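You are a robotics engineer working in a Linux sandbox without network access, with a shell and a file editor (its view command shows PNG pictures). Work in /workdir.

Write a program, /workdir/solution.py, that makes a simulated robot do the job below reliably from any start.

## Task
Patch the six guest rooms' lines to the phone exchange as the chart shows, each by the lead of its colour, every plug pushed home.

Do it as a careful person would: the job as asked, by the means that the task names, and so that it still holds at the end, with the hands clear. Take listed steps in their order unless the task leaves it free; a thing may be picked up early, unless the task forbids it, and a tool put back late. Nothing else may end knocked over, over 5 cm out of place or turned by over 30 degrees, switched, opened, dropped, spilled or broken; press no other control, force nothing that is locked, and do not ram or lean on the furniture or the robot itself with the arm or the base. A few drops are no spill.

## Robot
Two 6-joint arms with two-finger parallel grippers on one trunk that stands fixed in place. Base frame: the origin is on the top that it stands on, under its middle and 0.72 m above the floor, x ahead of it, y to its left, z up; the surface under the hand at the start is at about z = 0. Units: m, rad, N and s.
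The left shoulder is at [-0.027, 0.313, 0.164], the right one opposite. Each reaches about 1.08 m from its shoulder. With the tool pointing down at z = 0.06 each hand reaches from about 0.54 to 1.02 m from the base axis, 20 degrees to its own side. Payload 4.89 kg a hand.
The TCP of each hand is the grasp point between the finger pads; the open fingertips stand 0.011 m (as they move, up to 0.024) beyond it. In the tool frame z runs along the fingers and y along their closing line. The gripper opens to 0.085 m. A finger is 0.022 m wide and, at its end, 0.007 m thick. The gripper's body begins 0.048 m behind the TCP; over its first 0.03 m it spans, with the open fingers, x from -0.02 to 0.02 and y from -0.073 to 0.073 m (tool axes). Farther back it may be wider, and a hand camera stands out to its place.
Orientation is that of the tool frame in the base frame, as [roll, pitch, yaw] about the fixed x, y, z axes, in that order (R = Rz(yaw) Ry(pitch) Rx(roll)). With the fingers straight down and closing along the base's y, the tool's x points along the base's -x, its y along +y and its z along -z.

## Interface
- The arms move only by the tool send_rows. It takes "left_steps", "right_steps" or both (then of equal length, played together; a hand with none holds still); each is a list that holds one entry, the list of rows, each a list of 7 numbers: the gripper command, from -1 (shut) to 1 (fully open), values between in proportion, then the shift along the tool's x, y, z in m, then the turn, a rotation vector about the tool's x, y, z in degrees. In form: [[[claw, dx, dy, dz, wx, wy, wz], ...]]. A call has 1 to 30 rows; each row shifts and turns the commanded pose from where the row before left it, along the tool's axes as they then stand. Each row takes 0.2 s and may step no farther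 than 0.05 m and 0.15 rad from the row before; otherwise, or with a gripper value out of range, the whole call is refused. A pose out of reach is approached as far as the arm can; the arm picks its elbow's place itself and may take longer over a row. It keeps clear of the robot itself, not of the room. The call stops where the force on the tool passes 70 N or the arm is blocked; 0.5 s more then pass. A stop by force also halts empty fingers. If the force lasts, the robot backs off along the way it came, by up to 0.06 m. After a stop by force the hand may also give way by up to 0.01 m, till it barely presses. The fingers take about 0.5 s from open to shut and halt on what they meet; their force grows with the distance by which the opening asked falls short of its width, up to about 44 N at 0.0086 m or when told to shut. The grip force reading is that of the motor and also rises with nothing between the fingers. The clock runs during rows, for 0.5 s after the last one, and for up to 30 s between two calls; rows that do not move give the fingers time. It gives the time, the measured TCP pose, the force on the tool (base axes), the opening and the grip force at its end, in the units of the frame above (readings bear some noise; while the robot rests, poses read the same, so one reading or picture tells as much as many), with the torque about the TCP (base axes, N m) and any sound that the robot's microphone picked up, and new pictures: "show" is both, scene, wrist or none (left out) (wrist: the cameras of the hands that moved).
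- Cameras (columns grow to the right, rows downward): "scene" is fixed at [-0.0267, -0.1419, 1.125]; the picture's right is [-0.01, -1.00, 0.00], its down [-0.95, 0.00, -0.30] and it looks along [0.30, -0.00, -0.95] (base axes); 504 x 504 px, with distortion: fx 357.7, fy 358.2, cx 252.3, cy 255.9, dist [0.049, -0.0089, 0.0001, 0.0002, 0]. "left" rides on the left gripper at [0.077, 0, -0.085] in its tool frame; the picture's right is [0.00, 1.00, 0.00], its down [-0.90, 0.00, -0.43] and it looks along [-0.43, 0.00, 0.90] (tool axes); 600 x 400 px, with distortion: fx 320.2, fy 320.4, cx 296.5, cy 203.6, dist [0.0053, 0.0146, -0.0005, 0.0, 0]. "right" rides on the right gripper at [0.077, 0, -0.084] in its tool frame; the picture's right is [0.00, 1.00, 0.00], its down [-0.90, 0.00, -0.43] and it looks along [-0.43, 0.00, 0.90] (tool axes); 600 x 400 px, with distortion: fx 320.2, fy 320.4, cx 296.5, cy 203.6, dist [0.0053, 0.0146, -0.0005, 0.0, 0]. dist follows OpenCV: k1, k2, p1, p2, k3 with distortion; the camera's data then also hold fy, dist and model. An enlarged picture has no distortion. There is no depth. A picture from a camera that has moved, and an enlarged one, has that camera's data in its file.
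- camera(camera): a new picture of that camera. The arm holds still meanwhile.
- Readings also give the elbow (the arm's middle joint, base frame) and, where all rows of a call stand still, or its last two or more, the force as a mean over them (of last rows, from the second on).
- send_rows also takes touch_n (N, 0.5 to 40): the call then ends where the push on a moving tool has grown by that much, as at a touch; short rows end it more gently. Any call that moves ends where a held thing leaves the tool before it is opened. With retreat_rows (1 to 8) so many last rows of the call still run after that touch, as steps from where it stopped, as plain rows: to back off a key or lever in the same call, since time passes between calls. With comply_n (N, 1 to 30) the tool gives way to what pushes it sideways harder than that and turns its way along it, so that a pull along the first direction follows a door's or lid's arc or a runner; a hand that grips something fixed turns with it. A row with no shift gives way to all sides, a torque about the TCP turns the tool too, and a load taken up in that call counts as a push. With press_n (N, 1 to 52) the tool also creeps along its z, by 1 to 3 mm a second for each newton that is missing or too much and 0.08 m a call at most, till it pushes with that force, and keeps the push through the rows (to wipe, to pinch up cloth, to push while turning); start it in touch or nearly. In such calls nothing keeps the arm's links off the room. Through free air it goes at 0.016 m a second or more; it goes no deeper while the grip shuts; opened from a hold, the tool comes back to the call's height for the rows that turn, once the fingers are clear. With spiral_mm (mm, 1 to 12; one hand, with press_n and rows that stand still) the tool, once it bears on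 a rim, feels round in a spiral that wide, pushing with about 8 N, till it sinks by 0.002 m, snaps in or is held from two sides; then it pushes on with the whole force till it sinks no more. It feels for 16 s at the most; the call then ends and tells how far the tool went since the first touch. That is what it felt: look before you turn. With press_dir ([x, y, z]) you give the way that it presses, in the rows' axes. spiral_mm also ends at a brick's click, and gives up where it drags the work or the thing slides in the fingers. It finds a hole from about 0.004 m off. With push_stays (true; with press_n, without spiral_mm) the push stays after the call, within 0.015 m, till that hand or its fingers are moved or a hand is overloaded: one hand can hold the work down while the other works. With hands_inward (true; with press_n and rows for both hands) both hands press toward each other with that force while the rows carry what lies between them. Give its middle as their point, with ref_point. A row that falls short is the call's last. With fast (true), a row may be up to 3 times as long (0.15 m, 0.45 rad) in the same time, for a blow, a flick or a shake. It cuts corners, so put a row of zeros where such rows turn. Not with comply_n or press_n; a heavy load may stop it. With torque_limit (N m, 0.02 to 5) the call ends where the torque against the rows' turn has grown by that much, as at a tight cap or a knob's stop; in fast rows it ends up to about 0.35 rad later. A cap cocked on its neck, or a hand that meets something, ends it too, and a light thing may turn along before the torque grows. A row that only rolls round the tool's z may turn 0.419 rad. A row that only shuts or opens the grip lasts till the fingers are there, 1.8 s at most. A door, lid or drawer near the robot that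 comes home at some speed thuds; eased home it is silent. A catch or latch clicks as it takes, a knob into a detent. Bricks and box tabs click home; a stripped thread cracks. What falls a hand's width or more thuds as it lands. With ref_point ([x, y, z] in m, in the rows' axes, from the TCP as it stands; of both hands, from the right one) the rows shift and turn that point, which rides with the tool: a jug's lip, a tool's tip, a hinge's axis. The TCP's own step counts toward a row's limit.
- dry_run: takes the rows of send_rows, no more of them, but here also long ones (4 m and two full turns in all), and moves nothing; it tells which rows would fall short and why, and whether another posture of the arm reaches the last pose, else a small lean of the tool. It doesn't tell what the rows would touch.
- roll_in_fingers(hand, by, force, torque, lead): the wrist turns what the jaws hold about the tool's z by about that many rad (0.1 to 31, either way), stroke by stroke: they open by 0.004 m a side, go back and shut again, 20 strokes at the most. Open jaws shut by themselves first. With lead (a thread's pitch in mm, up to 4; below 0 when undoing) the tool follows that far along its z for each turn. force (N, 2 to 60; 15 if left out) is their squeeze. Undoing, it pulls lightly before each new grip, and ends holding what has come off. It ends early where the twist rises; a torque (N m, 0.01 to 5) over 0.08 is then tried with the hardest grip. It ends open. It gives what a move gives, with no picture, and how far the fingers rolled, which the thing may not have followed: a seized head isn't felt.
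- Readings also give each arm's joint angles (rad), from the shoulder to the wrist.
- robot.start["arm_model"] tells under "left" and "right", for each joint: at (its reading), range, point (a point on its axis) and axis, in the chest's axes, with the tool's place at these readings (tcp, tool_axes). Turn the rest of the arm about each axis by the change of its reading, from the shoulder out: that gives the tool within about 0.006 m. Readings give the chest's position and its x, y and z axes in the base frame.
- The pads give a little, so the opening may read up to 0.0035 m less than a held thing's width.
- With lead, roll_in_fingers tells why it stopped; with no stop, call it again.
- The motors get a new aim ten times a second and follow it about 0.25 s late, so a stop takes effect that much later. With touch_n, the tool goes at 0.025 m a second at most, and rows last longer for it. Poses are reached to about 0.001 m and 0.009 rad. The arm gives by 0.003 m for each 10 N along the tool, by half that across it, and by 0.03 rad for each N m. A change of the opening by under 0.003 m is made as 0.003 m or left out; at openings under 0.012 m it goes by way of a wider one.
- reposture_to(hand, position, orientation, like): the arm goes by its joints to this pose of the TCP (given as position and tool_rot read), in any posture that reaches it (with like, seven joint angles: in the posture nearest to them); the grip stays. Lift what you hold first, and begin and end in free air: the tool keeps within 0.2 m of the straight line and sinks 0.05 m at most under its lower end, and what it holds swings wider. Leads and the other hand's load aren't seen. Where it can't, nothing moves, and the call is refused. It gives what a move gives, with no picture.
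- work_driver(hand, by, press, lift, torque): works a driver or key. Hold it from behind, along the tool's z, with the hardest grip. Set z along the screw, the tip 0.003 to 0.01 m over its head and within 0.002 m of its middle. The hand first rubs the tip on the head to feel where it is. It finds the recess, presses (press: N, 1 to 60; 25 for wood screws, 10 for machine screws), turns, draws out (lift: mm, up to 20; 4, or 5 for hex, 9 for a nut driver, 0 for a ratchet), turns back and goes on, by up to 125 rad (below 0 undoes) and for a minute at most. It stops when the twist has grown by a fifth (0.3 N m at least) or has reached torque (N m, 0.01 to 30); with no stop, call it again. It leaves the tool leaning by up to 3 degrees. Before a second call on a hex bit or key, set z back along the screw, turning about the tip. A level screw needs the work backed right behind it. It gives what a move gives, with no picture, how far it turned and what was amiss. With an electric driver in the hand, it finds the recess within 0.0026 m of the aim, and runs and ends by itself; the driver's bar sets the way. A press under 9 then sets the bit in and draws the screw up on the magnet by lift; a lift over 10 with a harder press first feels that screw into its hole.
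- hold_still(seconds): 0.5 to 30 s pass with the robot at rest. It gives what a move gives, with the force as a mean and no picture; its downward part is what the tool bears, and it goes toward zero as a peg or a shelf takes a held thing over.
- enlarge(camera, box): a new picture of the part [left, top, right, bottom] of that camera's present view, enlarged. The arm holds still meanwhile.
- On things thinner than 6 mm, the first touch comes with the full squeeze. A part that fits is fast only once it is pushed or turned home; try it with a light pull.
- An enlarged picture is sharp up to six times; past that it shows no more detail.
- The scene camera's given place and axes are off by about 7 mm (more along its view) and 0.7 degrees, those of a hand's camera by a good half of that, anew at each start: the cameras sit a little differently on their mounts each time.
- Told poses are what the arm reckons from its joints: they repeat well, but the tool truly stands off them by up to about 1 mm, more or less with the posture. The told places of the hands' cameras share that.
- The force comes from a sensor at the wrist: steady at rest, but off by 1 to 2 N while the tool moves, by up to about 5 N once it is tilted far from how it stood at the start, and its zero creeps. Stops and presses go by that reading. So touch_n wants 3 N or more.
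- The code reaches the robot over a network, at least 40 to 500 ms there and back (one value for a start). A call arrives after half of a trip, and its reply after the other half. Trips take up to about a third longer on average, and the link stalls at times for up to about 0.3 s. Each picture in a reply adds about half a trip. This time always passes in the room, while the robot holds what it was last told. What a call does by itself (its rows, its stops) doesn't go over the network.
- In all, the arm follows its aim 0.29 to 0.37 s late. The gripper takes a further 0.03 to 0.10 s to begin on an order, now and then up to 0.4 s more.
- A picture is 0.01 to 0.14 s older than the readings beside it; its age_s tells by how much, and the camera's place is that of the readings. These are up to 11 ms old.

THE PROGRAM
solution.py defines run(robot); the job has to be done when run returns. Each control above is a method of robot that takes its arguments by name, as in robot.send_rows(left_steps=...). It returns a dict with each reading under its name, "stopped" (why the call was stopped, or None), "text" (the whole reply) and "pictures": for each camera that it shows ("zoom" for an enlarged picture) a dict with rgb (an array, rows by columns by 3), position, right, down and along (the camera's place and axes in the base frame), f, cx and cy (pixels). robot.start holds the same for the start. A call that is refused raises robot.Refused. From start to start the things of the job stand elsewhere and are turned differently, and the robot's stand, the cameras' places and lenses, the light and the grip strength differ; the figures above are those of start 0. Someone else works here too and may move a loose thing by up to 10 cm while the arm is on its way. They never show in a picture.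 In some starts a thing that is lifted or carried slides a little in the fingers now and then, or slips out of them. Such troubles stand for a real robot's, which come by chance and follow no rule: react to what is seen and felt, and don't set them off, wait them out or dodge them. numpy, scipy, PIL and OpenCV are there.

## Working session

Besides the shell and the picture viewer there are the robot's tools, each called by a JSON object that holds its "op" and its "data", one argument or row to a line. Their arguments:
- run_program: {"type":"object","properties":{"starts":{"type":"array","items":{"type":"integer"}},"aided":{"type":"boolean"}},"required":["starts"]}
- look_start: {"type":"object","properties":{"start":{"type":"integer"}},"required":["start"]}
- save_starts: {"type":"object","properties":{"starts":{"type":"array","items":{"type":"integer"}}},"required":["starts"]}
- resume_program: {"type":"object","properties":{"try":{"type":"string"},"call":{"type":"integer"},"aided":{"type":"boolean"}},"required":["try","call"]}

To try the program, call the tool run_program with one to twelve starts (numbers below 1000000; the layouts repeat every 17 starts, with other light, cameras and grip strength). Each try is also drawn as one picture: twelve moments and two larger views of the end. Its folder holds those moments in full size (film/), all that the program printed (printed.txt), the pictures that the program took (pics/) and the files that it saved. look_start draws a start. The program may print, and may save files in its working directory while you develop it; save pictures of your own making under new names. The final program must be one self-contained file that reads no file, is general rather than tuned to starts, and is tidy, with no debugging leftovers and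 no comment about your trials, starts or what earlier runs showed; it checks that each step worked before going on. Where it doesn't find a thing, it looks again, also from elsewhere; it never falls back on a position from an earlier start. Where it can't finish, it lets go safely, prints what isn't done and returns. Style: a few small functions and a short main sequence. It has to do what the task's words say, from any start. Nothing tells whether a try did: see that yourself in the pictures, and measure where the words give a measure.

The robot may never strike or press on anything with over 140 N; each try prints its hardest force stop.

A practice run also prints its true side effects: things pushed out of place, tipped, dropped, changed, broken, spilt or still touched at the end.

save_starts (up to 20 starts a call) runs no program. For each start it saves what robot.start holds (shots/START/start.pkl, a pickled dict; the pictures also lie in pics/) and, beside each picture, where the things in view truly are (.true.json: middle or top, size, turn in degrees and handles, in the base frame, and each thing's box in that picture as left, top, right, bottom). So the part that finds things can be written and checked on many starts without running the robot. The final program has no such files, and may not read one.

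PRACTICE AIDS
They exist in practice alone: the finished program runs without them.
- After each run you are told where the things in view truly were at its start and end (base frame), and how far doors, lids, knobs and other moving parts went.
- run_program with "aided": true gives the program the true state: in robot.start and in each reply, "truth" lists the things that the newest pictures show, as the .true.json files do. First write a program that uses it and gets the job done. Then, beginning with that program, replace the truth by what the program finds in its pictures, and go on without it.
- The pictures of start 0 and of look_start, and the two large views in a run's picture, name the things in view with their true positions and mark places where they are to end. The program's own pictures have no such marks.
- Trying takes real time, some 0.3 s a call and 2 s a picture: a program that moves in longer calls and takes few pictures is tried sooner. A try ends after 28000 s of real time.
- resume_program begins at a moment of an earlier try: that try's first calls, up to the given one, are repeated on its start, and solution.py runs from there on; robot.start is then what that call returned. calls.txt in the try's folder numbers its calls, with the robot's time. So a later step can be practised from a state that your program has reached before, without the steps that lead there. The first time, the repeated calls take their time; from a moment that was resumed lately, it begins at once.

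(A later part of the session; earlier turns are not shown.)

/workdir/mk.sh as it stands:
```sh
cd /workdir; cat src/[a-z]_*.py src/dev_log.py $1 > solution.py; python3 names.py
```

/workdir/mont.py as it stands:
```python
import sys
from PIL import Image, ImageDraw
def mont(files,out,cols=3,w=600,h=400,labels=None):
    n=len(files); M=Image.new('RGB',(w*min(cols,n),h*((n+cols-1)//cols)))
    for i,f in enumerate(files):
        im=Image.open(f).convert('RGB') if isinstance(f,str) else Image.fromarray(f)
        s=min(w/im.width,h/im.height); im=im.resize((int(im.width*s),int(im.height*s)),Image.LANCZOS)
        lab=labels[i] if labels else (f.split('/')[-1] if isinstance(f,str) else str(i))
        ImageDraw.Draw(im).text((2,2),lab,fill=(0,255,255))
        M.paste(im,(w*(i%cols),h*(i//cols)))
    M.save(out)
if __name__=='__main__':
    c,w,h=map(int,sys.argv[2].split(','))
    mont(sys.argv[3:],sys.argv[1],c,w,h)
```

```bash
cd /workdir && cat src/a_base.py src/b_arm.py src/e_leads.py
```

```text
"""Patch the guest rooms' lines to the phone exchange as the chart shows.

The hand cameras find the jack boxes, calibrate themselves on the jacks and read the chart. Then each
plug is found by its colour, taken, measured in the fingers and pushed into its jack until it snaps in.
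A plug that lies badly is first laid down anew. At the end the jacks are inspected from above.
"""
import contextlib
import functools
import itertools
from dataclasses import dataclass

import cv2
import numpy as np
from scipy import ndimage
from scipy.optimize import least_squares, linear_sum_assignment
from scipy.spatial import ConvexHull
from scipy.spatial.distance import cdist
from scipy.spatial.transform import Rotation

MM = 0.001


class Trouble(Exception):
    """A step did not work."""


# ---------------------------------------------------------------- poses and pictures

def pose(position=(0, 0, 0), yaw=0.0, pitch=0.0, roll=0.0):
    """A 4 x 4 transform; the angles are in degrees."""
    result = np.eye(4)
    result[:3, :3] = Rotation.from_euler("xyz", [roll, pitch, yaw], degrees=True).as_matrix()
    result[:3, 3] = position
    return result


def shift(x=0.0, y=0.0, z=0.0):
    result = np.eye(4)
    result[:3, 3] = x, y, z
    return result


def inv(frame):
    return np.linalg.inv(frame)


def apply(frame, points):
    return np.asarray(points, float) @ frame[:3, :3].T + frame[:3, 3]


def apart(frame, other):
    return np.linalg.norm(frame[:3, 3] - other[:3, 3])


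def yaw_of(frame):
    return np.degrees(np.arctan2(-frame[0, 1], frame[1, 1]))


def wrap(angle):
    return (angle + 180.0) % 360.0 - 180.0


def grid(*axes):
    return np.stack(np.meshgrid(*axes, indexing="ij"), -1)


def sample(image, pixels):
    """Values of an image at a two-dimensional array of pixel positions."""
    return cv2.remap(image, pixels.astype(np.float32), None, cv2.INTER_LINEAR,
                     borderMode=cv2.BORDER_REPLICATE)


class View:
    """A picture with its camera; `mount` corrects the camera's told pose."""

    def __init__(self, picture, mount):
        self.rgb = np.asarray(picture["rgb"], np.float32)
        self.size = np.array(self.rgb.shape[1::-1])
        self.focal = np.array([picture["f"], picture.get("fy", picture["f"])])
        self.centre = np.array([picture["cx"], picture["cy"]])
        if picture.get("dist") is not None:
            matrix = np.vstack([np.column_stack([np.diag(self.focal), self.centre]), [0, 0, 1]])
            self.rgb = cv2.undistort(self.rgb, matrix, np.asarray(picture["dist"], float))
        axes = np.column_stack([picture["right"], picture["down"], picture["along"]])
        self.told = pose(picture["position"])
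        self.told[:3, :3] = Rotation.from_matrix(axes).as_matrix()
        self.frame = self.told @ mount

    def project(self, points):
        local = (np.asarray(points) - self.frame[:3, 3]) @ self.frame[:3, :3]
        return self.centre + self.focal * local[..., :2] / np.maximum(local[..., 2:], 1e-3)

    def shows(self, points, margin=0):
        pixels = self.project(points)
        return np.all((pixels >= margin) & (pixels <= self.size - 1 - margin), -1)

    def rays(self, pixels):
        flat = (np.asarray(pixels, float) - self.centre) / self.focal
        return np.concatenate([flat, np.ones_like(flat[..., :1])], -1) @ self.frame[:3, :3].T

    def at_height(self, pixels, z):
        """Where the rays through these pixels meet the level plane at height z."""
        rays = self.rays(pixels)
        return self.frame[:3, 3] + rays * (z - self.frame[2, 3]) / np.minimum(rays[..., 2:], -1e-3)


# ---------------------------------------------------------------- the arms

# A hand's frame lies where the fingers hold a plug: x ahead (away from the camera), z up the
# fingers. A "place" is that frame as (x, y, z, yaw, pitch, roll), with the yaw not wrapped.
TOOL_IN_HAND = pose((0, 0, 21 * MM), pitch=180)
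FULL_GAP, MOST_ROWS, MOST_HEADING = 85 * MM, 30, 130
WRIST, WRIST_LINK, WRIST_OFFSET = (0, 0, 0.263), 0.1, 0.127
SHOULDER_LEVEL, SHOULDER_OFFSET, UPPER_ARM, FOREARM, LINK_RADIUS = 0.164, 0.138, 0.425, 0.392, 0.06


def frame_of(place):
    return pose(place[:3], *place[3:])


def place_of(frame, near_yaw=0.0):
    roll, pitch, yaw = Rotation.from_matrix(frame[:3, :3]).as_euler("xyz", degrees=True)
    return np.array([*frame[:3, 3], near_yaw + wrap(yaw - near_yaw), pitch, roll])


def at_level(place, z):
    return np.array([*place[:2], z, *place[3:]])


def twist(vector):
    """The transform of a shift and a rotation vector."""
    result = shift(*vector[:3])
    result[:3, :3] = cv2.Rodrigues(np.array(vector[3:6], float))[0]
    return result


class Arm:
    """One arm with its gripper and camera."""

    def __init__(self, robot, side):
        self.robot, self.side = robot, side
        self.sign = 1 if side == "left" else -1
        self.reply = robot.start
        self.base = np.array(robot.start["arm_model"][side]["point"][0][:2])
        self.gap = FULL_GAP
        self.heard, self.way_back = "", []
        self.mount, self.boxes, self.table_tint = np.eye(4), None, None
        self.aim = place_of(self.frame)
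        self.first_view = View(robot.camera(camera=side)["pictures"][side], self.mount)
        self.camera_in_hand = inv(self.frame) @ self.first_view.told

    def read(self, name):
        return np.array(self.reply[f"{self.side}_{name}"])

    @property
    def frame(self):
        tool = pose(self.read("position"), *np.degrees(self.read("tool_rot")[::-1]))
        return tool @ inv(TOOL_IN_HAND)

    def radius(self, frame):
        """How far the wrist stands from the arm's base with the hand at this frame."""
        return np.linalg.norm(apply(frame, WRIST)[:2] - self.base)

    def heading(self, frame):
        x, y = apply(frame, WRIST)[:2] - self.base
        return np.degrees(np.arctan2(y, x) + self.sign * np.arcsin(min(1, WRIST_OFFSET / np.hypot(x, y))))

    def place_for(self, frame):
        """The frame as a place, with the yaw that keeps the wrist within its range."""
        return place_of(frame, self.heading(frame))

    def joints(self, frame):
        """The arm's corners from shoulder to wrist with the hand at this frame; None if out of reach."""
        plane = pose((*self.base, SHOULDER_LEVEL), self.heading(frame))
        link = np.cross(plane[:3, 1], frame[:3, 2])
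        out, side, up = apply(inv(plane), apply(frame, WRIST) - WRIST_LINK * link / np.linalg.norm(link))
        span = np.hypot(out, up)
        if not 0.11 < span < UPPER_ARM + FOREARM - 0.01 or abs(yaw_of(plane)) > MOST_HEADING:
            return None
        lift = np.arctan2(up, out) + np.arccos((UPPER_ARM ** 2 + span ** 2 - FOREARM ** 2) / (2 * UPPER_ARM * span))
        x, y, z = UPPER_ARM * np.cos(lift), -self.sign * SHOULDER_OFFSET, UPPER_ARM * np.sin(lift)
        return apply(plane, [(0, 0, 0), (0, y, 0), (x, y, z), (x, 0, z), (out, 0, up), (out, side, up)])

    def path(self, places, step, turn, first=None):
        """The way from the present aim or a first place through these places, cut into steps."""
        path = []
        for start, end in zip([self.aim if first is None else first, *places], places):
            change = np.subtract(end, start)
            count = max(1, np.linalg.norm(change[:3]) / step, np.linalg.norm(change[3:]) / turn)
            path += list(np.linspace(start, end, int(np.ceil(count)) + 1)[1:])
        return path

    def rows(self, path):
        rows, tool = [], frame_of(self.aim) @ TOOL_IN_HAND
        for place in path:
            move = inv(tool) @ frame_of(place) @ TOOL_IN_HAND
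            way = move[:3, 3].round(4)
            angles = Rotation.from_matrix(move[:3, :3]).as_rotvec(degrees=True).round(2)
            rows.append([2 * float(self.gap) / FULL_GAP - 1, *way.tolist(), *angles.tolist()])
            tool = tool @ twist([*way, *np.radians(angles)])
        return rows

    def can_reach(self, *places):
        paths = [self.path(places, 0.02 * coarse, 8 * coarse) for coarse in (1, 1.5, 2.2, 3.5, 8)]
        rows = self.rows(next((path for path in paths if len(path) <= MOST_ROWS), paths[-1]))
        try:
            reply = self.robot.dry_run(**{f"{self.side}_steps": [rows]})
        except self.robot.Refused:
            return False
        return "would fall short" not in reply["text"]

    def move(self, *places, step=0.04, turn=6.5, **options):
        """Go through the places; tells whether the last was reached without a stop."""
        path = [self.aim, *self.path(places, step, turn)]
        rows = self.rows(path[1:])
        for first in range(0, len(rows), MOST_ROWS):
            self.reply = self.robot.send_rows(**{f"{self.side}_steps": [rows[first:first + MOST_ROWS]]}, **options)
            self.heard += " ".join(line for line in self.reply["text"].splitlines() if "heard" in line)
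            if self.reply["stopped"] or "out of reach" in self.reply["text"]:
                misses = [apart(frame_of(place), self.frame) + abs(wrap(place[3] - yaw_of(self.frame))) * MM
                          for place in path]
                self.way_back = path[np.argmin(misses)::-1]
                self.aim = place_of(self.frame, self.way_back[0][3])
                return False
        self.aim = np.array(places[-1], float)
        return True

    def go(self, *places, **options):
        """A move through free air, after which the reading corrects the aim."""
        arrived = self.move(*places, **options)
        error = place_of(self.frame, self.aim[3]) - self.aim
        self.aim = self.aim + error * np.where(np.abs(error) > [1.5 * MM] * 3 + [0.8] * 3, 1.0, 0.35)
        return arrived

    def go_back(self, **options):
        """After a stop, ease off and return the way the hand came."""
        way = self.way_back
        self.go(*way[:2], step=5 * MM)
        self.go(*way[2:], way[-1], **options)

    def go_or_return(self, *places, **options):
        arrived = self.go(*places, **options)
        if not arrived:
            self.go_back(**options)
        return arrived

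    def set_gap(self, gap):
        self.gap = gap
        self.move(self.aim)

    def viewpoint(self, point, distance, yaw=0.0, pitch=0.0, slant=18.0):
        """The place from which the camera sees a point at `slant` degrees to the fingers."""
        sight = distance * np.array([np.sin(np.radians(slant)), 0, -np.cos(np.radians(slant))])
        offset = self.camera_in_hand[:3, 3] + sight
        return place_of(pose(point, yaw, pitch) @ shift(*-offset), yaw)

    def look(self, points=None):
        """A picture from the hand's camera, enlarged to the given points."""
        if points is None:
            return View(self.robot.camera(camera=self.side)["pictures"][self.side], self.mount)
        whole = self.first_view
        whole.frame = self.frame @ self.camera_in_hand @ self.mount
        pixels = whole.project(np.reshape(points, (-1, 3)))
        size = whole.size * np.clip(np.max(np.ptp(pixels, axis=0) / whole.size), 0.18, 0.95)
        corner = np.clip((pixels.min(0) + pixels.max(0) - size) / 2, 0, whole.size - size)
        box = [int(round(edge)) for edge in (*corner, *(corner + size))]
        return View(self.robot.enlarge(camera=self.side, box=box)["pictures"]["zoom"], self.mount)


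# ---------------------------------------------------------------- seeing the leads

def block(xs, ys, zs):
    return grid(xs, ys, zs).reshape(-1, 3)


class Solid:
    """A convex obstacle; a coloured one could be mistaken for a lead."""

    def __init__(self, corners, coloured=True):
        hull = ConvexHull(corners)
        self.planes, self.coloured = hull.equations, coloured
        self.points = np.linspace(corners[hull.simplices], corners[np.roll(hull.simplices, 1, 1)], 12).reshape(-1, 3)

    def distance(self, points):
        return (points @ self.planes[:, :3].T + self.planes[:, 3]).max(-1)


def box_solid(box):
    return Solid(apply(box, block([0, BOX_DEPTH], [-BOX_WIDTH / 2 - MM, BOX_WIDTH / 2 + MM], [0, BOX_HEIGHT])), False)


def chart_solid(chart):
    """The chart with a margin above and the space behind it."""
    sides = [-CHART_WIDTH / 2 - 4 * MM, CHART_WIDTH / 2 + 4 * MM]
    sheet = apply(SHEET, block([-4 * MM, CHART_LENGTH + 0.02], sides, [0]))
    return Solid(apply(chart, [*sheet, *block([CHART_DEPTH], sides, [0, sheet[:, 2].max()])]))


def link_solid(start, end, radius):
    ball = block(*[[-1, -0.4, 0.4, 1]] * 3)
    ball = radius * ball / np.linalg.norm(ball, axis=1, keepdims=True)
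    return Solid(np.vstack([start + ball, end + ball]))


def fill_hull(image, pixels, value):
    hull = cv2.convexHull(np.round(np.clip(pixels, -2e4, 2e4) * 16).astype(np.int32))
    return cv2.fillConvexPoly(image, hull, value, cv2.LINE_8, 4)


def ring(x, radius):
    angles = np.radians(np.arange(0, 360, 30))
    return np.column_stack([np.full(12, x), radius * np.cos(angles), radius * np.sin(angles)])


# A plug's frame lies on its axis where the fingers hold it; x points to its nose.
NOSE_TIP, HOME, PLUG_LEVEL = 27.5 * MM, 13 * MM, 7 * MM
BODY = np.vstack([block([-9.3, 14.5], [-7.5, 7.5], [-6, 6]), block([-8.3, 13.5], [-6.5, 6.5], [-7, 7])]) * MM
NOSE = block([14.5, 27.5], [-5.9, 5.9], [-4, 4]) * MM
BOOT = np.vstack([ring(-9, 4.2), ring(-20, 2.8)]) * MM
STUB = np.vstack([ring(-20, 1.8), ring(-28, 1.8)]) * MM

# Tints are log(red / green) and log(green / blue), less those of the table.
COLOURS = list(INKS)
RED, YELLOW, GREEN, BLUE, PURPLE, WHITE, CARTON, BARE, HIDDEN = range(9)
TINTS = {(0.8, -0.08): RED, (0.48, -0.16): RED, (0.02, 0.7): YELLOW, (-0.65, 0.28): GREEN, (-0.45, 0.08): GREEN,
         (-0.45, -0.7): BLUE, (0.33, -0.78): PURPLE, (0.25, -0.55): PURPLE, (0.15, 0.31): CARTON,
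         (0, 0): BARE, (0.05, 0.12): BARE, (-0.1, -0.2): BARE, (-0.42, -0.32): BARE}


def tints(rgb):
    return -np.diff(np.log(rgb + 10), axis=-1)


class Sight:
    """A view in which each pixel is labelled as a lead's colour, carton, bare or hidden."""

    def __init__(self, view, table_tint, solids):
        self.view, self.scale = view, view.focal[0] / view.frame[2, 3]
        rgb = cv2.GaussianBlur(view.rgb, (0, 0), 0.8)
        nearest = cdist((tints(rgb) - table_tint).reshape(-1, 2), list(TINTS)).argmin(1)
        self.labels = np.uint8(list(TINTS.values()))[nearest].reshape(rgb.shape[:2])
        self.mark_hidden(solids)
        self.mark_white(rgb)
        self.mark_cartons()
        self.plugs = [plug for colour in range(len(COLOURS)) for plug in self.find_plugs(colour)]

    def disc(self, width):
        return cv2.getStructuringElement(cv2.MORPH_ELLIPSE, (int(width * self.scale) | 1,) * 2)

    def mark_hidden(self, solids):
        for solid in solids:
            ahead = solid.points[apply(inv(self.view.frame), solid.points)[:, 2] > 0.02]
            if len(ahead):
                covered = fill_hull(0 * self.labels, self.view.project(ahead), 1) > 0
                self.labels[covered & (solid.coloured | (self.labels >= WHITE))] = HIDDEN

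    def mark_white(self, rgb):
        plain = (self.labels == BARE) & ~ndimage.binary_dilation(self.labels < WHITE, iterations=3)
        whiteness = self.whiteness(rgb, plain) * plain
        blue = rgb[..., 2]
        bright = (whiteness > np.where(blue > 235, 0.2, 0.36)) & (blue > np.percentile(blue, 40))
        self.labels[ndimage.binary_propagation(bright, mask=whiteness > 0.2)] = WHITE

    def mark_cartons(self):
        """Keep only the large patches of carton colour, and fill their outlines."""
        brown = self.labels == CARTON
        cores, rims = (cv2.morphologyEx(np.uint8(brown), cv2.MORPH_OPEN, self.disc(width)) for width in (0.02, 0.004))
        cartons = rims & cv2.dilate(cores, self.disc(0.03))
        self.labels[brown] = BARE
        for outline in cv2.findContours(cartons, cv2.RETR_EXTERNAL, cv2.CHAIN_APPROX_SIMPLE)[0]:
            self.labels[(fill_hull(0 * cartons, outline[:, 0], 1) > 0) & (self.labels >= WHITE)] = CARTON

    def whiteness(self, rgb, plain):
        """How much brighter and less tan each pixel is than the plain pixels around it."""
        value = np.log(rgb + 10) @ np.float32([-0.6, 0, 1])
        step = max(1, int(2.5 * MM * self.scale))
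        nearest = ndimage.distance_transform_edt(~plain[::step, ::step], return_indices=True)[1]
        around = ndimage.median_filter(value[::step, ::step][tuple(nearest)], 25, mode="nearest")
        return value - cv2.resize(around, value.shape[::-1])

    def label_at(self, points):
        pixels = np.clip(np.round(self.view.project(points)), 0, self.view.size - 1).astype(int)
        return np.where(self.view.shows(points), self.labels[pixels[..., 1], pixels[..., 0]], HIDDEN)

    def missing_cord(self, colour, frame):
        """The share of the stretch behind a plug in which no thin cord shows."""
        behind = self.label_at(apply(frame, grid(np.arange(-42, -25, 4), np.arange(-14, 15), [-2])[:, :, 0] * MM))
        widths = np.sum(behind == colour, axis=1)
        excused = np.any(behind == HIDDEN, axis=1) & (colour != WHITE)
        return np.mean((widths > 9) + (widths == 0) * np.where(excused, 0.4, 1))

    def fit_plug(self, colour, spot, yaws=range(0, 360, 15)):
        """The plug outline that best covers the colour near a spot: score and frame."""
        cell, half, room = 0.6 * MM, 62, 20
        steps = np.arange(-half - room, half + room + 1) * cell
        area = spot + grid(steps, steps, [0])[:, :, 0]
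        labels = self.label_at(area)
        evidence = np.float32(np.where(labels == colour, 1, np.where(labels < BARE, 0, -1)))
        evidence[labels == HIDDEN] = -0.3

        def match(yaw):
            frame = pose(spot, yaw)
            body, boot, stub, nose = [
                fill_hull(np.zeros((2 * half + 1,) * 2, np.uint8), half + (self.view.at_height(
                    self.view.project(apply(frame, part)), spot[2]) - spot)[:, 1::-1] / cell, 1)
                for part in (BODY, BOOT, STUB, NOSE)]
            inside = body | boot | stub
            halo = (cv2.dilate(body | boot, np.ones((11, 11))) > inside) * np.where(nose, colour != WHITE, 1)
            template = np.float32(inside / inside.sum() - halo / halo.sum()) / 2
            score, at = peak(cv2.matchTemplate(evidence, template, cv2.TM_CCORR))
            frame = shift(*(at - room) * cell) @ frame
            return score - 0.3 * self.missing_cord(colour, frame), yaw, frame

        best = max(map(match, yaws), key=lambda item: item[0])
        best = max(map(match, best[1] + np.arange(-10, 11, 2)), key=lambda item: item[0])
        return Plug(colour, best[2], best[0], self)

    def find_plugs(self, colour):
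        """Whatever looks at all like a plug of this colour."""
        cover = cv2.GaussianBlur(np.float32(self.labels == colour), (0, 0), 4 * MM * self.scale)
        blobs, count = ndimage.label((cover > 0.55) & (cover == cv2.dilate(cover, self.disc(0.012))))
        found = [self.fit_plug(colour, self.view.at_height((column, row), PLUG_LEVEL))
                 for row, column in ndimage.maximum_position(cover, blobs, range(1, count + 1))]
        found += [self.fit_plug(colour, apply(plug.frame, (0, side * 0.02, 0))) for plug in found for side in (1, -1)
                  if plug.score > 0.5 and self.label_at(apply(plug.frame, (0, side * 0.016, 0))) == colour]
        return [plug for plug in found if plug.score > 0.35
                and not any(other.score > plug.score and apart(plug.frame, other.frame) < 0.012 for other in found)]

    def find_cord(self, colour):
        """Frames on the table wherever a lead's cord runs straight, with x along it."""
        points = self.view.at_height(np.argwhere(self.labels == colour)[::2, ::-1], 2 * MM)[:, :2]
        for point in points[np.unique(np.round(points / 0.012), axis=0, return_index=True)[1]]:
            near = points[np.linalg.norm(points - point, axis=1) < 0.014]
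            spreads, axes = np.linalg.eigh(np.cov(near.T, bias=True))
            if (0.7 * MM) ** 2 < spreads[0] < (1.9 * MM) ** 2 and spreads[1] > (7 * MM) ** 2:
                yield pose((*near.mean(0), 0), np.degrees(np.arctan2(axes[1, 1], axes[0, 1])))

    def breaks(self, colour):
        """How often a lead passes under another one; white, which fades beside any colour, counts half."""
        mask = np.uint8(self.labels == colour)
        pieces, _ = ndimage.label(mask, np.ones((3, 3)))
        long = [max(mask[area].shape) > 0.02 * self.scale for area in ndimage.find_objects(pieces)]
        mask = np.uint8([False, *long])[pieces]
        others = cv2.dilate(np.uint8((self.labels <= WHITE) & (self.labels != colour)), self.disc(0.005))
        joined, _ = ndimage.label(mask | cv2.dilate(mask, self.disc(0.016)) & others, np.ones((3, 3)))
        return (sum(long) - len(np.unique(joined[mask > 0]))) / (2 if colour == WHITE else 1)


@dataclass(eq=False)
class Plug:
    colour: int
    frame: np.ndarray
    score: float
    sight: Sight

    def in_view(self):
        return bool(self.sight.view.shows(apply(self.frame, [*BODY, *BOOT])).all())

    @property
    def is_clear(self):
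        return bool(self.score > 0.58 and self.in_view)

    def solid(self):
        return Solid(apply(self.frame, [*NOSE, *BODY, *BOOT]))
```

```bash
cd /workdir && cat src/f_desk.py src/dev_log.py; ls runs | tail -30; cat lg.py st.py sh.py sv.py endpics.py
```

```text
# ---------------------------------------------------------------- moving about the desk

CARRY_LEVEL, TRAVEL_LEVEL, LANES = 0.085, 0.11, (-0.09, -0.06, -0.035)
LEAST_HAND_RADIUS, WRIST_RADII = 0.13, (0.29, 0.35)
DESK_BEHIND, DESK_HALF_WIDTH = 0.44, 0.74
CAMERA_POLE = link_solid((0, 0, 0), (0, 0, 0.5), 0.03), Solid(np.vstack(
    [block([-0.055, 0.055], [-0.055, 0.055], [0, 0.02]), block([-0.04, 0.075], [-0.03, 0.03], [0.115])]), False)
NARROW_GAP, WIDE_GAP, LOOKING_GAP = 20 * MM, 26 * MM, 60 * MM

# Postures from which to look at the desk: the hand's yaw and pitch, and the view's angle to the fingers.
FROM_ABOVE = [(yaw, pitch, 15) for yaw in (0, -90, 90) for pitch in (0, 20, 40)]
STRAIGHT_DOWN = (0, 15, 15), (0, 28, 28), (-90, 20, 20), (90, 20, 20)

# The ways to hold a plug so that it can go into a jack, as the hand's frame in the plug's.
JACK_GRIPS = [pose((-back * MM, 0, 0), pitch=lean) @ pose(yaw=yaw)
              for yaw in (0, 180) for back, lean in ((3, 0), (6, 7), (9, 15))]


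@dataclass(frozen=True)
class Jack:
    box: int
    number: int

    def frame(self, arm, depth=HOME):
        """The frame of a plug whose nose is so deep in this jack."""
        return arm.boxes[self.box] @ shift(*JACKS[self.number]) @ shift(depth - NOSE_TIP)

    def approach(self, arm, grip, depth=-3.5 * MM):
        """The places by which a hand comes down in front of this jack."""
        front = arm.place_for(self.frame(arm, depth) @ grip)
        return at_level(front, CARRY_LEVEL), front

    def __str__(self):
        return f"room 11{self.number + 1}" if self.box == GUESTS else f"exchange {'ABCDEF'[self.number]}"


ALL_JACKS = [Jack(box, number) for box in (GUESTS, EXCHANGE) for number in range(len(JACKS))]


@functools.lru_cache
def hand_outline(gap):
    """Points on the fingers, gripper, wrist and camera, in the hand's frame."""
    inner = gap / 2 / MM
    heights, depths, widths = np.transpose([
        (-2.5, 11, inner + 7), (1.5, 11, inner + 12.5), (5.5, 11, inner + 14.5), (35, 11, inner + 16),
        (44, 19, inner + 31), (55, 20, inner + 33), (88, 25, 68), (105, 38, 68), (120, 40, 45), (190, 42, 42),
        (210, 55, 55), (330, 60, 60)])
    points = [block([-105, -80, -55], [-25, 0, 25], [85, 110, 135])]
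    for z in [-2.5, 1.5, *np.arange(5.5, 110, 5), *np.arange(120, 331, 30)]:
        ys = np.linspace(inner if z < 70 else 0, np.interp(z, heights, widths), 3)
        points.append(block(np.linspace(-1, 1, 4) * np.interp(z, heights, depths), [*ys, *-ys], [z]))
    return np.vstack(points) * MM


def finger_solids(arm):
    inner = arm.gap / 2 / MM - 3
    return [Solid(apply(arm.frame, block([-13, 13], [side * inner, side * (inner + 12)], [0, 40]) * MM), False)
            for side in (1, -1)]


def link_solids(arm, frame):
    """The base, shoulder and upper arm with the hand at this frame."""
    joints = arm.joints(frame)
    corners = [(*arm.base, 0.03), *([] if joints is None else joints[:3])]
    return [link_solid(start, end, LINK_RADIUS + 0.015) for start, end in zip(corners, corners[1:])]


def rest_place(arm):
    return np.array([0.09, arm.sign * 0.15, 0.63, 0, 0, 0])


def clearance(points, solids):
    return min((solid.distance(points).min() for solid in solids), default=1.0)


def off_base(arm, place, wrist_radius):
    """The place with the hand leant and drawn away from its own arm's base; None if it is far enough."""
    frame = frame_of(place)
    radius = np.linalg.norm(place[:2] - arm.base)
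    out = np.array([*(place[:2] - arm.base), 0]) / radius
    push = max(0, LEAST_HAND_RADIUS - radius)
    lean = np.arcsin(max(-1, (wrist_radius - radius - push) / WRIST[2])) - np.arcsin(frame[:3, 2] @ out)
    frame = twist([0, 0, 0, *np.cross((0, 0, lean), out)]) @ frame
    return np.array([*(place[:3] + push * out), *place_of(frame, place[3])[3:]]) if lean > 0 else None


def round_base(arm, corners, wrist_radius=WRIST_RADII[0]):
    """The way through the corners, bent where the hand would come too near its own arm's base."""
    places = [corners[0]]
    for start, end in zip(corners, corners[1:]):
        steps = np.linspace(start, end, int(np.linalg.norm((end - start)[:2]) / 0.035) + 2)[1:]
        *between, last = [off_base(arm, place, wrist_radius) for place in steps]
        places += [place for place in between if place is not None] + [end if last is None else last]
    return [*places[:-1], corners[-1]]


class Desk:
    """The two arms, of which one works at a time, and what is known of the things on the desk."""

    def __init__(self, robot):
        self.arms = [Arm(robot, side) for side in ("left", "right")]
        self.working = set(self.arms)
        self.idle_links = {arm: link_solids(other, frame_of(rest_place(other)))
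                           for arm, other in itertools.permutations(self.arms)}
        self.no_direct = False  # DEV
        self.middle, self.solids = shift(0.3), []
        self.hands = {jack: [] for jack in ALL_JACKS}
        self.wanted, self.seated, self.standing_out, self.draped = {}, {}, [], set()
        self.overview, self.last_seen, self.tried = None, {}, []

    def local(self, points):
        """Points as seen from the middle between the two boxes."""
        return apply(inv(self.middle), points)

    def nearest_first(self, point):
        return sorted(self.arms, key=lambda arm: -arm.sign * self.local(point)[1])

    def seats(self, colour):
        """Where the plugs of a colour sit in their jacks."""
        return [jack.frame(self.arms[0])[:3, 3] for jack in self.seated if self.wanted[jack] == colour]

    def seat(self, jack):
        """Note that a plug sits in this jack, and keep the fingers off it and its stiff end of cord."""
        self.seated[jack] = Solid(apply(jack.frame(self.arms[0]), [*BODY, *ring(-38 * MM, 4 * MM)]))

    def room(self, arm, frame, gap):
        """How far hand and arm stay from the boxes, the chart and the walls; -1 if out of reach."""
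        joints = arm.joints(frame)
        if joints is None:
            return -1.0

        def leeway(points):
            x, y, _ = self.local(points).T
            return min(clearance(points, self.solids), DESK_BEHIND - x.max(), DESK_HALF_WIDTH - np.abs(y).max())

        links = np.linspace(joints[2:-1], joints[3:], 6).reshape(-1, 3)
        return min(leeway(apply(frame, hand_outline(gap))), min(leeway(links), *links[:, 2]) - LINK_RADIUS)

    def over_boxes(self, points, margin=0.055):
        """Which of the points lie over the boxes, behind them or within a margin in front of them."""
        x, y, _ = self.local(points).T
        return (x > -margin) & (np.abs(y) < BOX_SPACING + 0.01)

    def in_lane(self, place, lane, level):
        """The place drawn back to a lane in front of the boxes."""
        x, y, _ = self.local(place[:3])
        return np.array([*apply(self.middle, (min(x, lane), y, 0))[:2], level, *place[3:]])

    def is_free(self, arm, places, first=None):
        """Whether the way through the places is roomy, or at least no tighter than at its ends."""
        room = [self.room(arm, frame_of(place), arm.gap) for place in arm.path(places, 0.025, 15, first)]
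        return min(room) >= min(0.012, room[0], max(room[-1], 0)) - 2 * MM

    def route(self, arm, goal, then=()):
        """Places that lead the hand clear of everything to the goal, or None. Leads go by a lane."""
        carrying = arm.gap == 0
        level = CARRY_LEVEL if carrying else TRAVEL_LEVEL
        first, last = (at_level(place, max(place[2], level)) for place in (arm.aim, goal))
        low = min(first[2], last[2])
        lanes = [[self.in_lane(place, lane, low) for place in (first, last)] for lane in LANES]
        level_way = [at_level(first, low), at_level(last, low)]
        turn_first = [np.array([*first[:3], *last[3:]]), at_level(last, max(first[2], last[2]))]
        if not carrying:
            ways = [[], level_way, turn_first, lanes[1]]
        elif self.over_boxes(np.linspace(first, last, 20)[:, :3]).any():
            ways = [*lanes, level_way]
        else:
            ways = [level_way, *lanes]
        for way, wrist_radius in itertools.product(ways, WRIST_RADII if carrying else WRIST_RADII[:1]):
            places = [*round_base(arm, [first, *way, last], wrist_radius), goal]
            if self.is_free(arm, places, first) and arm.can_reach(*places, *then):
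                return places
        return None

    def straighten(self, arm):
        """Stand a steeply leaning hand upright, if need be farther from its arm's base."""
        if frame_of(arm.aim)[2, 2] < 0.85:
            self.back_out(arm)

    def back_out(self, arm):
        """Leave a cramped posture: away from the arm's base, upward and upright."""
        bearing = np.degrees(np.arctan2(*(arm.aim[:2] - arm.base)[::-1]))
        for up, away, aside in itertools.product((0.04, 0.15), (0.06, 0.15, 0), (0, 0.1, -0.1)):
            moved = arm.aim + [*apply(pose(yaw=bearing), (away, aside, up)), 0, 0, 0]
            places = [at_level(arm.aim, arm.aim[2] + 0.01), moved, moved * [1, 1, 1, 1, 0, 0]]
            if self.is_free(arm, places) and arm.can_reach(*places):
                return arm.go_or_return(*places)
        return False

    def travel(self, arm, goal, then=()):
        places = self.route(arm, goal, then)
        return places is not None and arm.go_or_return(*places)

    def park(self, arm):
        rest = rest_place(arm)
        for _ in range(3):
            if self.travel(arm, rest):
                self.working.discard(arm)
                return
            if not self.travel(arm, rest + [0.25, -arm.sign * 0.1, -0.22, 0, 0, 0]):
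                self.back_out(arm)
        raise Trouble(f"the {arm.side} arm did not get out of the way")

    def use(self, arm):
        """Make room for an arm by parking the other one."""
        for other in self.working - {arm}:
            self.park(other)
        self.working.add(arm)

    def lookouts(self, point, distance, postures):
        """Arms and places from which to look at a point; first those that are new and from which little is hidden."""
        around, found = block(*[np.linspace(-0.09, 0.09, 7)] * 2, [0.01]) + (*point[:2], 0), []
        for rank, arm in enumerate(self.nearest_first(point)):
            solids = self.solids + self.idle_links[arm]
            for number, posture in enumerate(postures):
                place = arm.viewpoint((*point[:2], 0), distance, *posture)
                frame = frame_of(place)
                if self.room(arm, frame, LOOKING_GAP) > 0.02:
                    rays = np.linspace(around, (frame @ arm.camera_in_hand)[:3, 3], 20)
                    hidden = np.any([solid.distance(rays) < 0 for solid in solids + link_solids(arm, frame)], (0, 1))
                    cost = 40 * hidden.mean() + 8 * rank + number + 2 * self.tries_near(frame, 0.04)
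                    found.append((cost, arm, place))
        return [(arm, place) for _, arm, place in sorted(found, key=lambda item: item[0])]

    def survey(self, point, size=0.15, distance=0.38, postures=FROM_ABOVE):
        """A look from above at the desk within `size` of a point, or None if no camera gets there."""
        for arm, place in self.lookouts(point, distance, postures):
            self.use(arm)
            arm.gap = LOOKING_GAP
            if self.travel(arm, place):
                arm.robot.tag = 'survey'  # DEV
                self.tried.append(arm.frame)
                view = arm.look(apply(pose((*point[:2], 0), place[3]), [(-size, 0, 0), (size, 0, 0)]))
                if arm.table_tint is None:
                    around = grid(*[np.linspace(-0.08, 0.08, 40)] * 2, [0])[:, :, 0] + point
                    arm.table_tint = np.median(tints(sample(view.rgb, view.project(around))), (0, 1))
                return self.see(arm, view)
        return None

    def see(self, arm, view):
        """The view with its leads and loose plugs made out."""
        solids = [*self.solids, *CAMERA_POLE, *finger_solids(arm)]
        solids += [solid for each in self.arms for solid in link_solids(each, each.frame)]
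        sight = Sight(view, arm.table_tint, solids)
        arm.robot.note(solids=[(q.planes, np.unique(q.points.astype(np.float32), axis=0)[::1 if len(q.points) < 900 else 4], q.coloured) for q in solids], tint=arm.table_tint)  # DEV
        sight.plugs = [plug for plug in sight.plugs if all(
            np.linalg.norm(view.project(seat) - view.project(plug.frame[:3, 3])) > 0.012 * sight.scale
            for seat in self.seats(plug.colour))]
        self.last_seen.update({plug.colour: plug.frame[:3, 3] for plug in sight.plugs if plug.is_clear})
        return sight

    def tries_near(self, frame, distance):
        """How often a hand has been to about this place for the present jack; in the same posture counts more."""
        return sum(1 + 0.5 * np.allclose(frame, earlier, atol=0.08)
                   for earlier in self.tried if apart(frame, earlier) < distance)


# ---------------------------------------------------------------- getting to know the desk

def raise_arms(desk):
    for arm in sorted(desk.arms, key=lambda arm: arm.sign * arm.aim[1]):
        arm.go(at_level(arm.aim, max(arm.aim[2], 0.33)), (0.36, arm.sign * 0.36, 0.5, 0, 0, 0))


def locate_boxes(desk, arm):
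    """Find the boxes from above, looking again until they are in the middle of the picture."""
    for y in (0, 0.15, -0.12):
        middle = shift(0.3, y)
        for _ in range(3):
            arm.go(arm.viewpoint(apply(middle, (0.04, 0, BOX_HEIGHT)), 0.40, slant=15))
            guess, (score, middle) = middle, find_boxes(arm.look())
            print('boxes', round(score, 2), middle[:2, 3], yaw_of(middle))  # DEV
            if score > 0.45 and apart(guess, middle) < 0.03:
                desk.middle = middle
                desk.solids = [box_solid(middle @ shift(y=side * BOX_SPACING / 2)) for side in (1, -1)]
                return
    raise Trouble("the jack boxes were not found")


def calibrate(desk, arm):
    """Look at the jacks from several sides to learn the camera's mount and the boxes' frames."""
    sightings = []
    arm.mount, arm.boxes, _ = adjust(sightings, desk.middle)
    for aside in (35, 20):
        postures = (0, -20, 0.24), (-aside, -15, 0.2), (0, 0, 0.2), (aside, -15, 0.2)
        for which, (yaw, pitch, distance) in itertools.product((GUESTS, EXCHANGE)[::arm.sign], postures):
            row = apply(arm.boxes[which], block([0], [-0.125, 0.125], [0.01, 0.06]))
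            if any(desk.travel(arm, arm.viewpoint(row.mean(0), distance, yaw, lean, 28)) for lean in (pitch, 0)):
                view = arm.look(row)
                sightings.append((view, which, find_jacks(view, arm.boxes[which], which, 0.02)))
                arm.mount, arm.boxes, _ = adjust(sightings, desk.middle)
        sightings = [(view, which, find_jacks(view, arm.boxes[which], which, 3 * MM)) for view, which, _ in sightings]
        arm.mount, arm.boxes, misfit = adjust(sightings, desk.middle)
        print('calibrated', arm.side, [len(s[2]) for s in sightings], round(misfit, 2), (arm.boxes[0] + arm.boxes[1])[:3, 3] / 2)  # DEV
        counts = np.bincount([which for _, which, jacks in sightings for _ in jacks], minlength=2)
        if counts.min() >= 10 and misfit < 1.5:
            between = np.mean(arm.boxes, axis=0)
            desk.middle = pose((*between[:2, 3], 0), yaw_of(between))
            desk.solids[:2] = map(box_solid, arm.boxes)
            return
    raise Trouble(f"the {arm.side} camera did not make out the jacks")


def learn_reach(desk, arm):
    """Note for each jack the grips in which this arm can bring a plug to it."""
    arm.gap = NARROW_GAP
    desk.travel(arm, arm.place_for(desk.middle @ shift(0, -arm.sign * 0.1, 0.2)))
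    for jack, grip in itertools.product(ALL_JACKS, JACK_GRIPS):
        above, front = jack.approach(arm, grip, -5 * MM)
        if desk.route(arm, above, [front]) is not None:
            desk.hands[jack].append((arm, grip))
    print('reach', arm.side, [''.join(str(i) for i, g in enumerate(JACK_GRIPS) if any(a is arm and h is g for a, h in desk.hands[j])) for j in ALL_JACKS])  # DEV


def study_chart(desk, arm):
    """Read which colour each jack is to get, looking again until the chart is clear."""
    for y in (0, 0.1, -0.1):
        chart = desk.middle @ shift(0.18, y)
        for _ in range(3):
            centre = apply(chart @ SHEET, (0.15, 0, 0))
            any(desk.travel(arm, arm.viewpoint(centre, 0.40, 0, pitch, 19)) for pitch in (-30, -20, -10))
            view = arm.look()
            score, chart = find_chart(view, desk.middle)
            rows = read_chart(view, chart)
            print('chart', round(score, 2), chart[:2, 3], yaw_of(chart), rows)  # DEV
            if rows and score > 0.62:
                desk.solids.append(chart_solid(chart))
                desk.wanted = {Jack(box, number): COLOURS.index(colour)
                               for colour, numbers in rows.items() for box, number in enumerate(numbers)}
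                return
    raise Trouble("the chart could not be read")


def get_to_know(desk):
    left, right = desk.arms
    raise_arms(desk)
    desk.use(left)
    locate_boxes(desk, left)
    calibrate(desk, left)
    study_chart(desk, left)
    learn_reach(desk, left)
    desk.use(right)
    calibrate(desk, right)
    learn_reach(desk, right)


def order_leads(desk):
    """Look over both sides of the desk; the leads' colours, side by side and uppermost first.

    That side begins whose loose ends will be drawn farthest in front of the boxes.
    """
    breaks = np.zeros(len(COLOURS))
    for x, y in ((0.14, -0.37), (-0.08, -0.37), (0.14, 0.37), (-0.08, 0.37)):
        sight = desk.survey(apply(desk.middle, (x, y, 0)))
        breaks += [sight.breaks(colour) if sight else 0 for colour in range(len(COLOURS))]
    ys = [desk.local(desk.last_seen.get(colour, (0, -1, 0)))[1] for colour in range(len(COLOURS))]
    inward = {jack: desk.local(jack.frame(desk.arms[0])[:3, 3])[1] * np.sign(ys[colour])
              for jack, colour in desk.wanted.items()}
    first_side = ys[desk.wanted[min((jack for jack in inward if inward[jack] > 0), key=inward.get)]]
    print('breaks', dict(zip(COLOURS, breaks.tolist())))  # DEV
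    ranks = [(y * first_side < 0, abs(y) > BOX_SPACING, count, abs(y)) for y, count in zip(ys, breaks)]
    return sorted(range(len(COLOURS)), key=lambda colour: ranks[colour])


import pickle, time, builtins
_out = open('out.txt', 'w')
np.set_printoptions(precision=4, suppress=True, linewidth=200)
def print(*a, **k):
    builtins.print(*a, **k, file=_out, flush=True)
class Tap:
    """Dev wrapper: logs calls and pictures."""
    def __init__(s, robot):
        s.r = robot; s.start = robot.start; s.Refused = robot.Refused; s.n = s.moves = 0; s.tag = ''; s.state = {k: v for k, v in robot.start.items() if k not in ('pictures', 'text')}
        s.f = open('log.pkl', 'wb'); s.truth = robot.start.get('truth'); s.desk = None; s.dry = open('dry.txt', 'w')
    def note(s, **k):
        if s.f.tell() > 30e6 and 'pic' in k: s.f = open(f'log{s.n:05d}.pkl', 'wb')
        pickle.dump(dict(n=s.n, tag=s.tag, **k), s.f); s.f.flush()
    def error(s, plug):
        T = [t for t in s.truth or [] if COLOURS[plug.colour]+' phone' in t['name'] and 'yaw' in t]
        if not T: return ''
        t = min(T, key=lambda t: np.linalg.norm(t['centre'] - plug.frame[:3, 3]))
        return 'true ' + str((apply(inv(plug.frame), t['centre'])*1e3 - [4.8, 0, 0]).round(1)) + f" {t.get('tilt')}"
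    def __getattr__(s, name):
        fn = getattr(s.r, name)
        def call(**k):
            o = fn(**k); s.n += 1; s.moves += name != 'dry_run'
            if 'time' in o: s.state = {a: v for a, v in o.items() if a not in ('pictures', 'text', 'truth')}
            if name in ('camera', 'enlarge'):
                p = dict(list(o['pictures'].values())[0]); s.truth = o.get('truth')
                p['rgb'] = cv2.imencode('.png', p['rgb'])[1]; x = {}
                if s.desk:
                    a = s.desk.arms[k['camera'] == 'right']
                    x = dict(mount=a.mount, boxes=a.boxes, tint=a.table_tint, hand=a.frame)
                s.note(pic=p, side=k['camera'], state=s.state, truth=o.get('truth'), **x); s.tag = ''
            elif name == 'dry_run':
                if 'fall short' in o['text']: builtins.print(s.n, o['text'][:230], file=s.dry, flush=True)
            else:
                if o['stopped'] or 'out of reach' in o['text']:
                    print('   !!', s.n, [l[:200] for l in o['text'].split('\n') if 'stopped' in l or 'out of reach' in l])
                for l in o['text'].split('\n'):
                    if 'heard' in l and l.strip() != 'heard: snap': print('   !!', s.n, l)
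            return o
        return call
CAP = 750
def meddle(desk, plugs, jacks, attempt): pass
def peek(grasp, spot): pass
033_start206
033_start207
033_start208
033_start209
033_start210
033_start211
034_start220
034_start222
034_start223
034_start226
034_start228
034_start229
034_start232
034_start233
034_start237
034_start254
034_start271
034_start288
035_start299
035_start301
035_start302
035_start303
035_start304
035_start306
035_start307
035_start309
035_start310
035_start312
035_start314
035_start315
import sys,re,glob
# condensed log: only attempts that were not plain successes (or all with -a)
full='-a' in sys.argv
for a in [x for x in sys.argv[1:] if x[0]!='-']:
  for d in sorted(glob.glob('runs/%03d_start%s'%(int(a.split('_')[0]),(a.split('_')+['*'])[1])),key=lambda d:int(d.split('start')[1])):
    T=open(d+'/out.txt').read(); print('==',d)
    parts=re.split(r'\n(?=\w+ -> )',T)
    for l in parts[0].split('\n'):
        if '!!' in l or '-r' in sys.argv and l.startswith('reach'): print(l[:170])
    for p in parts[1:]:
        L=[re.sub(' +',' ',l.strip()) for l in p.split('\n') if not l.startswith(('    push','inspect')) and l.strip()]
        s=' | '.join(L)
        s=re.sub(r'the force on the tool changed by as much[^|]*','touch ',s); s=re.sub(r'\(the readings are[^|]*','',s); s=re.sub(r'Trying the .*? again: ','T: ',s)
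        s=re.sub(r'\["?\'?stopped in row \d+ \(\w+ hand\): ','',s).replace('exchange ','').replace('room ','').replace('. ',' ').replace('.]',']').replace('[ ','[').replace('grasp ','').replace('score ','')
        s=re.sub(r' t [\d.]+','',s).replace(' -> ','>').replace(' call ','@')
        plain='in at 0.0 0.0' in s and '!!' not in s and 'T:' not in s
        if full or not plain: print(s[:420])
        elif 'LEFT' in s: print(s[s.index('LEFT'):])
import sys,re,glob
# one line per start: per jack a string of attempt outcomes
for d in sorted(glob.glob('runs/%03d_start*'%int(sys.argv[1])),key=lambda d:int(d.split('start')[1])):
    T=open(d+'/out.txt').read(); parts=re.split(r'\n(?=\w+ -> )',T); out=[]; last=None
    for p in parts[1:]:
        k=re.match(r'(\w)\w* -> \w+ (\w+)',p); k=k.group(1)+k.group(2)
        g=re.search(r'grasp \w+ (\w+)',p); g=g.group(1)[0] if g else '?'
        t=re.search(r'took ([\d.]+)',p); t=float(t.group(1)) if t else 0
        c='+' if ' in at' in p else 's' if 'on its side' in p else 'N' if 'NOT IN' in p else '!' if 'Trying' in p else 'h' if 'held' in p else 'a' if t>.0157 else 'S' if .012<t<.01445 else g.upper()
        if 'FORCED' in p: c='*'+c
        if k!=last: out.append(k+':'); last=k
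        out[-1]+=c
    print(d[9:],' '.join(o for o in out if not o.endswith(':+')),re.findall(r'PRESS AGAIN.*|Giving.*|LEFT.*',T),'thud'*T.count('thud'))
from devlib import *
# usage: sh.py cols,w[,L] run:n,n,n-m ...
o=sys.argv[1].split(','); ims=[]; lab=[]
for a in sys.argv[2:]:
    r,ns=a.split(':'); r=glob.glob(f"runs/{int(r.split('_')[0]):03d}_start{r.split('_')[1]}")[0]
    R=[(int(x.split('-')[0]),int(x.split('-')[-1])) for x in ns.split(',')]
    for l in pics(r):
        if any(x<=l['n']<=y for x,y in R):
            q=annotated(l)[:2 if len(o)>2 else 1]; ims+=q; lab+=[f"{r[5:]} {l['n']} {l['tag']} {l['side']}"]*len(q)
mont(ims,'v/a.png',int(o[0]),int(o[1]),int(o[1])*2//3,lab); print(len(ims))
from devlib import *
# surveys only: sv.py cols,w run:a-b[/step]
o=sys.argv[1].split(','); ims=[]; lab=[]
for a in sys.argv[2:]:
    r,ns=a.split(':'); r=f"runs/{int(r.split('_')[0]):03d}_start{r.split('_')[1]}"; ns,st=(ns.split('/')+['1'])[:2]
    R=[(int(x.split('-')[0]),int(x.split('-')[-1])) for x in ns.split(',')]
    for l in [l for l in pics(r,'survey') if any(x<=l['n']<=y for x,y in R)][::int(st)]:
        ims.append(l['pic']['rgb']); lab.append(f"{r[14:]} {l['n']}")
mont(ims,'v/a.png',int(o[0]),int(o[1]),int(o[1])*2//3,lab); print(len(ims))
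import sys,glob,numpy as np
from PIL import Image
from mont import mont
ims=[];lab=[]
for d in sorted(glob.glob('runs/%03d_start*'%int(sys.argv[1]))):
    Z=sorted(glob.glob(d+'/pics/*_zoom.png'),key=lambda f:int(f.split('/')[-1].split('_')[0]))
    for f in Z[-1],Z[-2]:
        a=np.array(Image.open(f).convert('RGB')); h=len(a); ims.append(a[int(h*.25):int(h*.72)]); lab.append(d[9:])
mont(ims,'v/a.png',4,450,145,lab)
```

```bash
cd /workdir && python3 st.py 33; python3 st.py 34; python3 lg.py 33_200 33_201; for s in 301 302 303; do echo == $s; cat runs/035_start$s/printed.txt; done; cat devlib.py
```

```text
start220  ['LEFT [] 549 873.2'] 
start222 pD:C+ yA:C+ b114:C+ g113:C+ ['LEFT [] 615 1064.1'] 
start223  ['LEFT [] 544 914.3'] 
start226 yA:R+ ['LEFT [] 576 997.0'] 
start228  ['LEFT [] 548 926.3'] 
start229 b114:C+ rB:CSS+ ['LEFT [] 624 1026.0'] 
start232 b114:++ y112:++ r111:D+ ['LEFT [] 719 1008.1'] 
start233 yA:a+ p116:C+ pD:R+ b114:C+ wF:C+ ['LEFT [] 652 1108.9'] 
start237  ['LEFT [] 550 1080.7'] 
start254  ['LEFT [] 550 1074.9'] 
start271  ['LEFT [] 550 877.4'] 
start288  ['LEFT [] 547 1079.1'] 
== 301
Trying the white lead again: something is in the way of the fingers.
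Trying the white lead again: something is in the way of the fingers.
Trying the white lead again: the lead caught or slipped on the way.
== 302
Trying the green lead again: no hand fits around the lead.
Trying the green lead again: the lead did not come up in the fingers.
Trying the green lead again: the lead did not come up in the fingers.
Trying the green lead again: something is in the way of the fingers.
Trying the green lead again: the lead did not come up in the fingers.
Trying the green lead again: the lead did not come up in the fingers.
Trying the green lead again: something is in the way of the fingers.
== 303
Trying the green lead again: the lead did not come up in the fingers.
import glob,pickle,sys,time,re
for f in sorted(glob.glob('/workdir/src/[a-z]_*.py')): exec(compile(open(f).read(),f,'exec'))
from mont import mont
np.set_printoptions(precision=2,suppress=True,linewidth=220)
def load(run,tags=None):
    out=[]
    for name in sorted(glob.glob((run if '/' in run else 'runs/'+run)+'/log*.pkl')):
        f=open(name,'rb')
        while True:
            try: l=pickle.load(f)
            except EOFError: break
            if 'pic' in l:
                if tags and not l['tag'].startswith(tags): continue
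                l['pic']['rgb']=cv2.imdecode(l['pic']['rgb'],1)
            elif out and out[-1]['n']==l['n']:
                l.pop('tag'); out[-1].update(l); continue
            else: continue
            out.append(l)
    return out
def pics(run,tags=None): return [l for l in load(run,tags) if 'pic' in l]
def show(L,out='v/a.png',cols=5,w=390): mont([l['pic']['rgb'] for l in L],out,cols,w,w*2//3,[f"{l['n']} {l['side']} {l['tag']}" for l in L])
PAL=np.array([(255,0,0),(255,220,0),(0,200,0),(0,80,255),(170,0,220),(255,255,255),(160,90,20),(70,70,70),(0,0,0)],np.uint8)
def draw_plug(im,v,F,col=(0,255,255)):
    for part in (BODY,NOSE,BOOT):
        cv2.polylines(im,[cv2.convexHull(np.round(v.project(apply(F,part))*16).astype(np.int32))],True,col,1,cv2.LINE_AA,4)
def sight_of(l):
    sol=[]
    for pl,pt,*c in l['solids']:
        q=Solid.__new__(Solid); q.planes,q.points,q.coloured=pl,pt.astype(float),(c[0] if c else len(sol)>1); sol.append(q)
    return Sight(View(l['pic'],l['mount']),l['tint'],sol)
def annotated(l):
    if l['tag'] not in('survey','hover') or l['tint'] is None: return [l['pic']['rgb']]
    S=sight_of(l); im=S.view.rgb.astype(np.uint8)
    for p in S.plugs:
        draw_plug(im,S.view,p.frame); cv2.putText(im,f'{COLOURS[p.colour][0]}{p.score:.2f}',tuple(S.view.project(p.frame[:3,3]).astype(int)+15),0,.6,(0,255,255),2)
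    return [im,PAL[S.labels]]
_so=sight_of
def sight_of(l):
    sol=[]
    for pl,pt,*c in l['solids']:
        q=Solid.__new__(Solid); q.planes,q.points,q.coloured=pl,pt.astype(float),(c[0] if c else len(sol)>1); sol.append(q)
    if sum(not q.coloured for q in sol)<3:
        class A: gap=l['state'][l['side']+'_finger_gap']; frame=l['hand']
        sol+=[*CAMERA_POLE,*finger_solids(A)]
    return Sight(View(l['pic'],l['mount']),l['tint'],sol)
def desk_at(run,n):
    """Desk rebuilt from a log at picture n (dry runs always pass)."""
    L=pics(run); l=[x for x in L if x['n']>=n and 'solids' in x][0]
    st=pickle.load(open('shots/0/start.pkl','rb'))
    class Fake:
        Refused=KeyError; start=st; tag=''; n=0; state={'time':0}
        def camera(s,camera): return {'pictures':{camera:st['pictures'][camera]}}
        def dry_run(s,**k): return {'text':''}
        def note(s,**k): pass
    desk=Desk(Fake())
    for a in desk.arms: a.boxes=l['boxes']; a.reply=l['state']; a.table_tint=l['tint']; a.aim=a.place_for(a.frame)
    desk.middle=l['boxes'][0]@shift(y=-BOX_SPACING/2); desk.solids=[]
    for pl,pt,c in l['solids'][:3]:
        q=Solid.__new__(Solid); q.planes,q.points,q.coloured=pl,pt.astype(float),c; desk.solids.append(q)
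    arm=desk.arms[l['side']=='right']; desk.working={arm}; arm.gap=l['state'][l['side']+'_finger_gap']
    desk.wanted={Jack(b,k):c for c,ks in enumerate([(0,1),(1,0),(2,4),(3,2),(5,3),(4,5)]) for b,k in enumerate(ks)}
    T=open('runs/'+run+'/out.txt').read()
    for m in re.finditer(r"reach (\w+) (\[.*\])",T):
        for j,s in zip(ALL_JACKS,eval(m.group(2))): desk.hands[j]+=[(desk.arms[m.group(1)=='right'],JACK_GRIPS[int(i)]) for i in s]
    for p in re.split(r'\n(?=\w+ -> )',T)[1:]:
        m=re.match(r'\w+ -> (\w+ \w+)  call (\d+)',p)
        if int(m.group(2))<l['n']-12 and ' in at' in p: desk.seat([j for j in ALL_JACKS if str(j)==m.group(1)][0])
    S=sight_of(l); desk.overview=S
    return desk,S,lTraceback (most recent call last):
  File "/workdir/st.py", line 4, in <module>
    T=open(d+'/out.txt').read(); parts=re.split(r'\n(?=\w+ -> )',T); out=[]; last=None
      ~~~~^^^^^^^^^^^^^^
FileNotFoundError: [Errno 2] No such file or directory: 'runs/033_start200/out.txt'
Traceback (most recent call last):
  File "/workdir/lg.py", line 6, in <module>
    T=open(d+'/out.txt').read(); print('==',d)
      ~~~~^^^^^^^^^^^^^^
FileNotFoundError: [Errno 2] No such file or directory: 'runs/033_start200/out.txt'
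```

```bash
cd /workdir && sh mk.sh
```

```text
unused meddle
```

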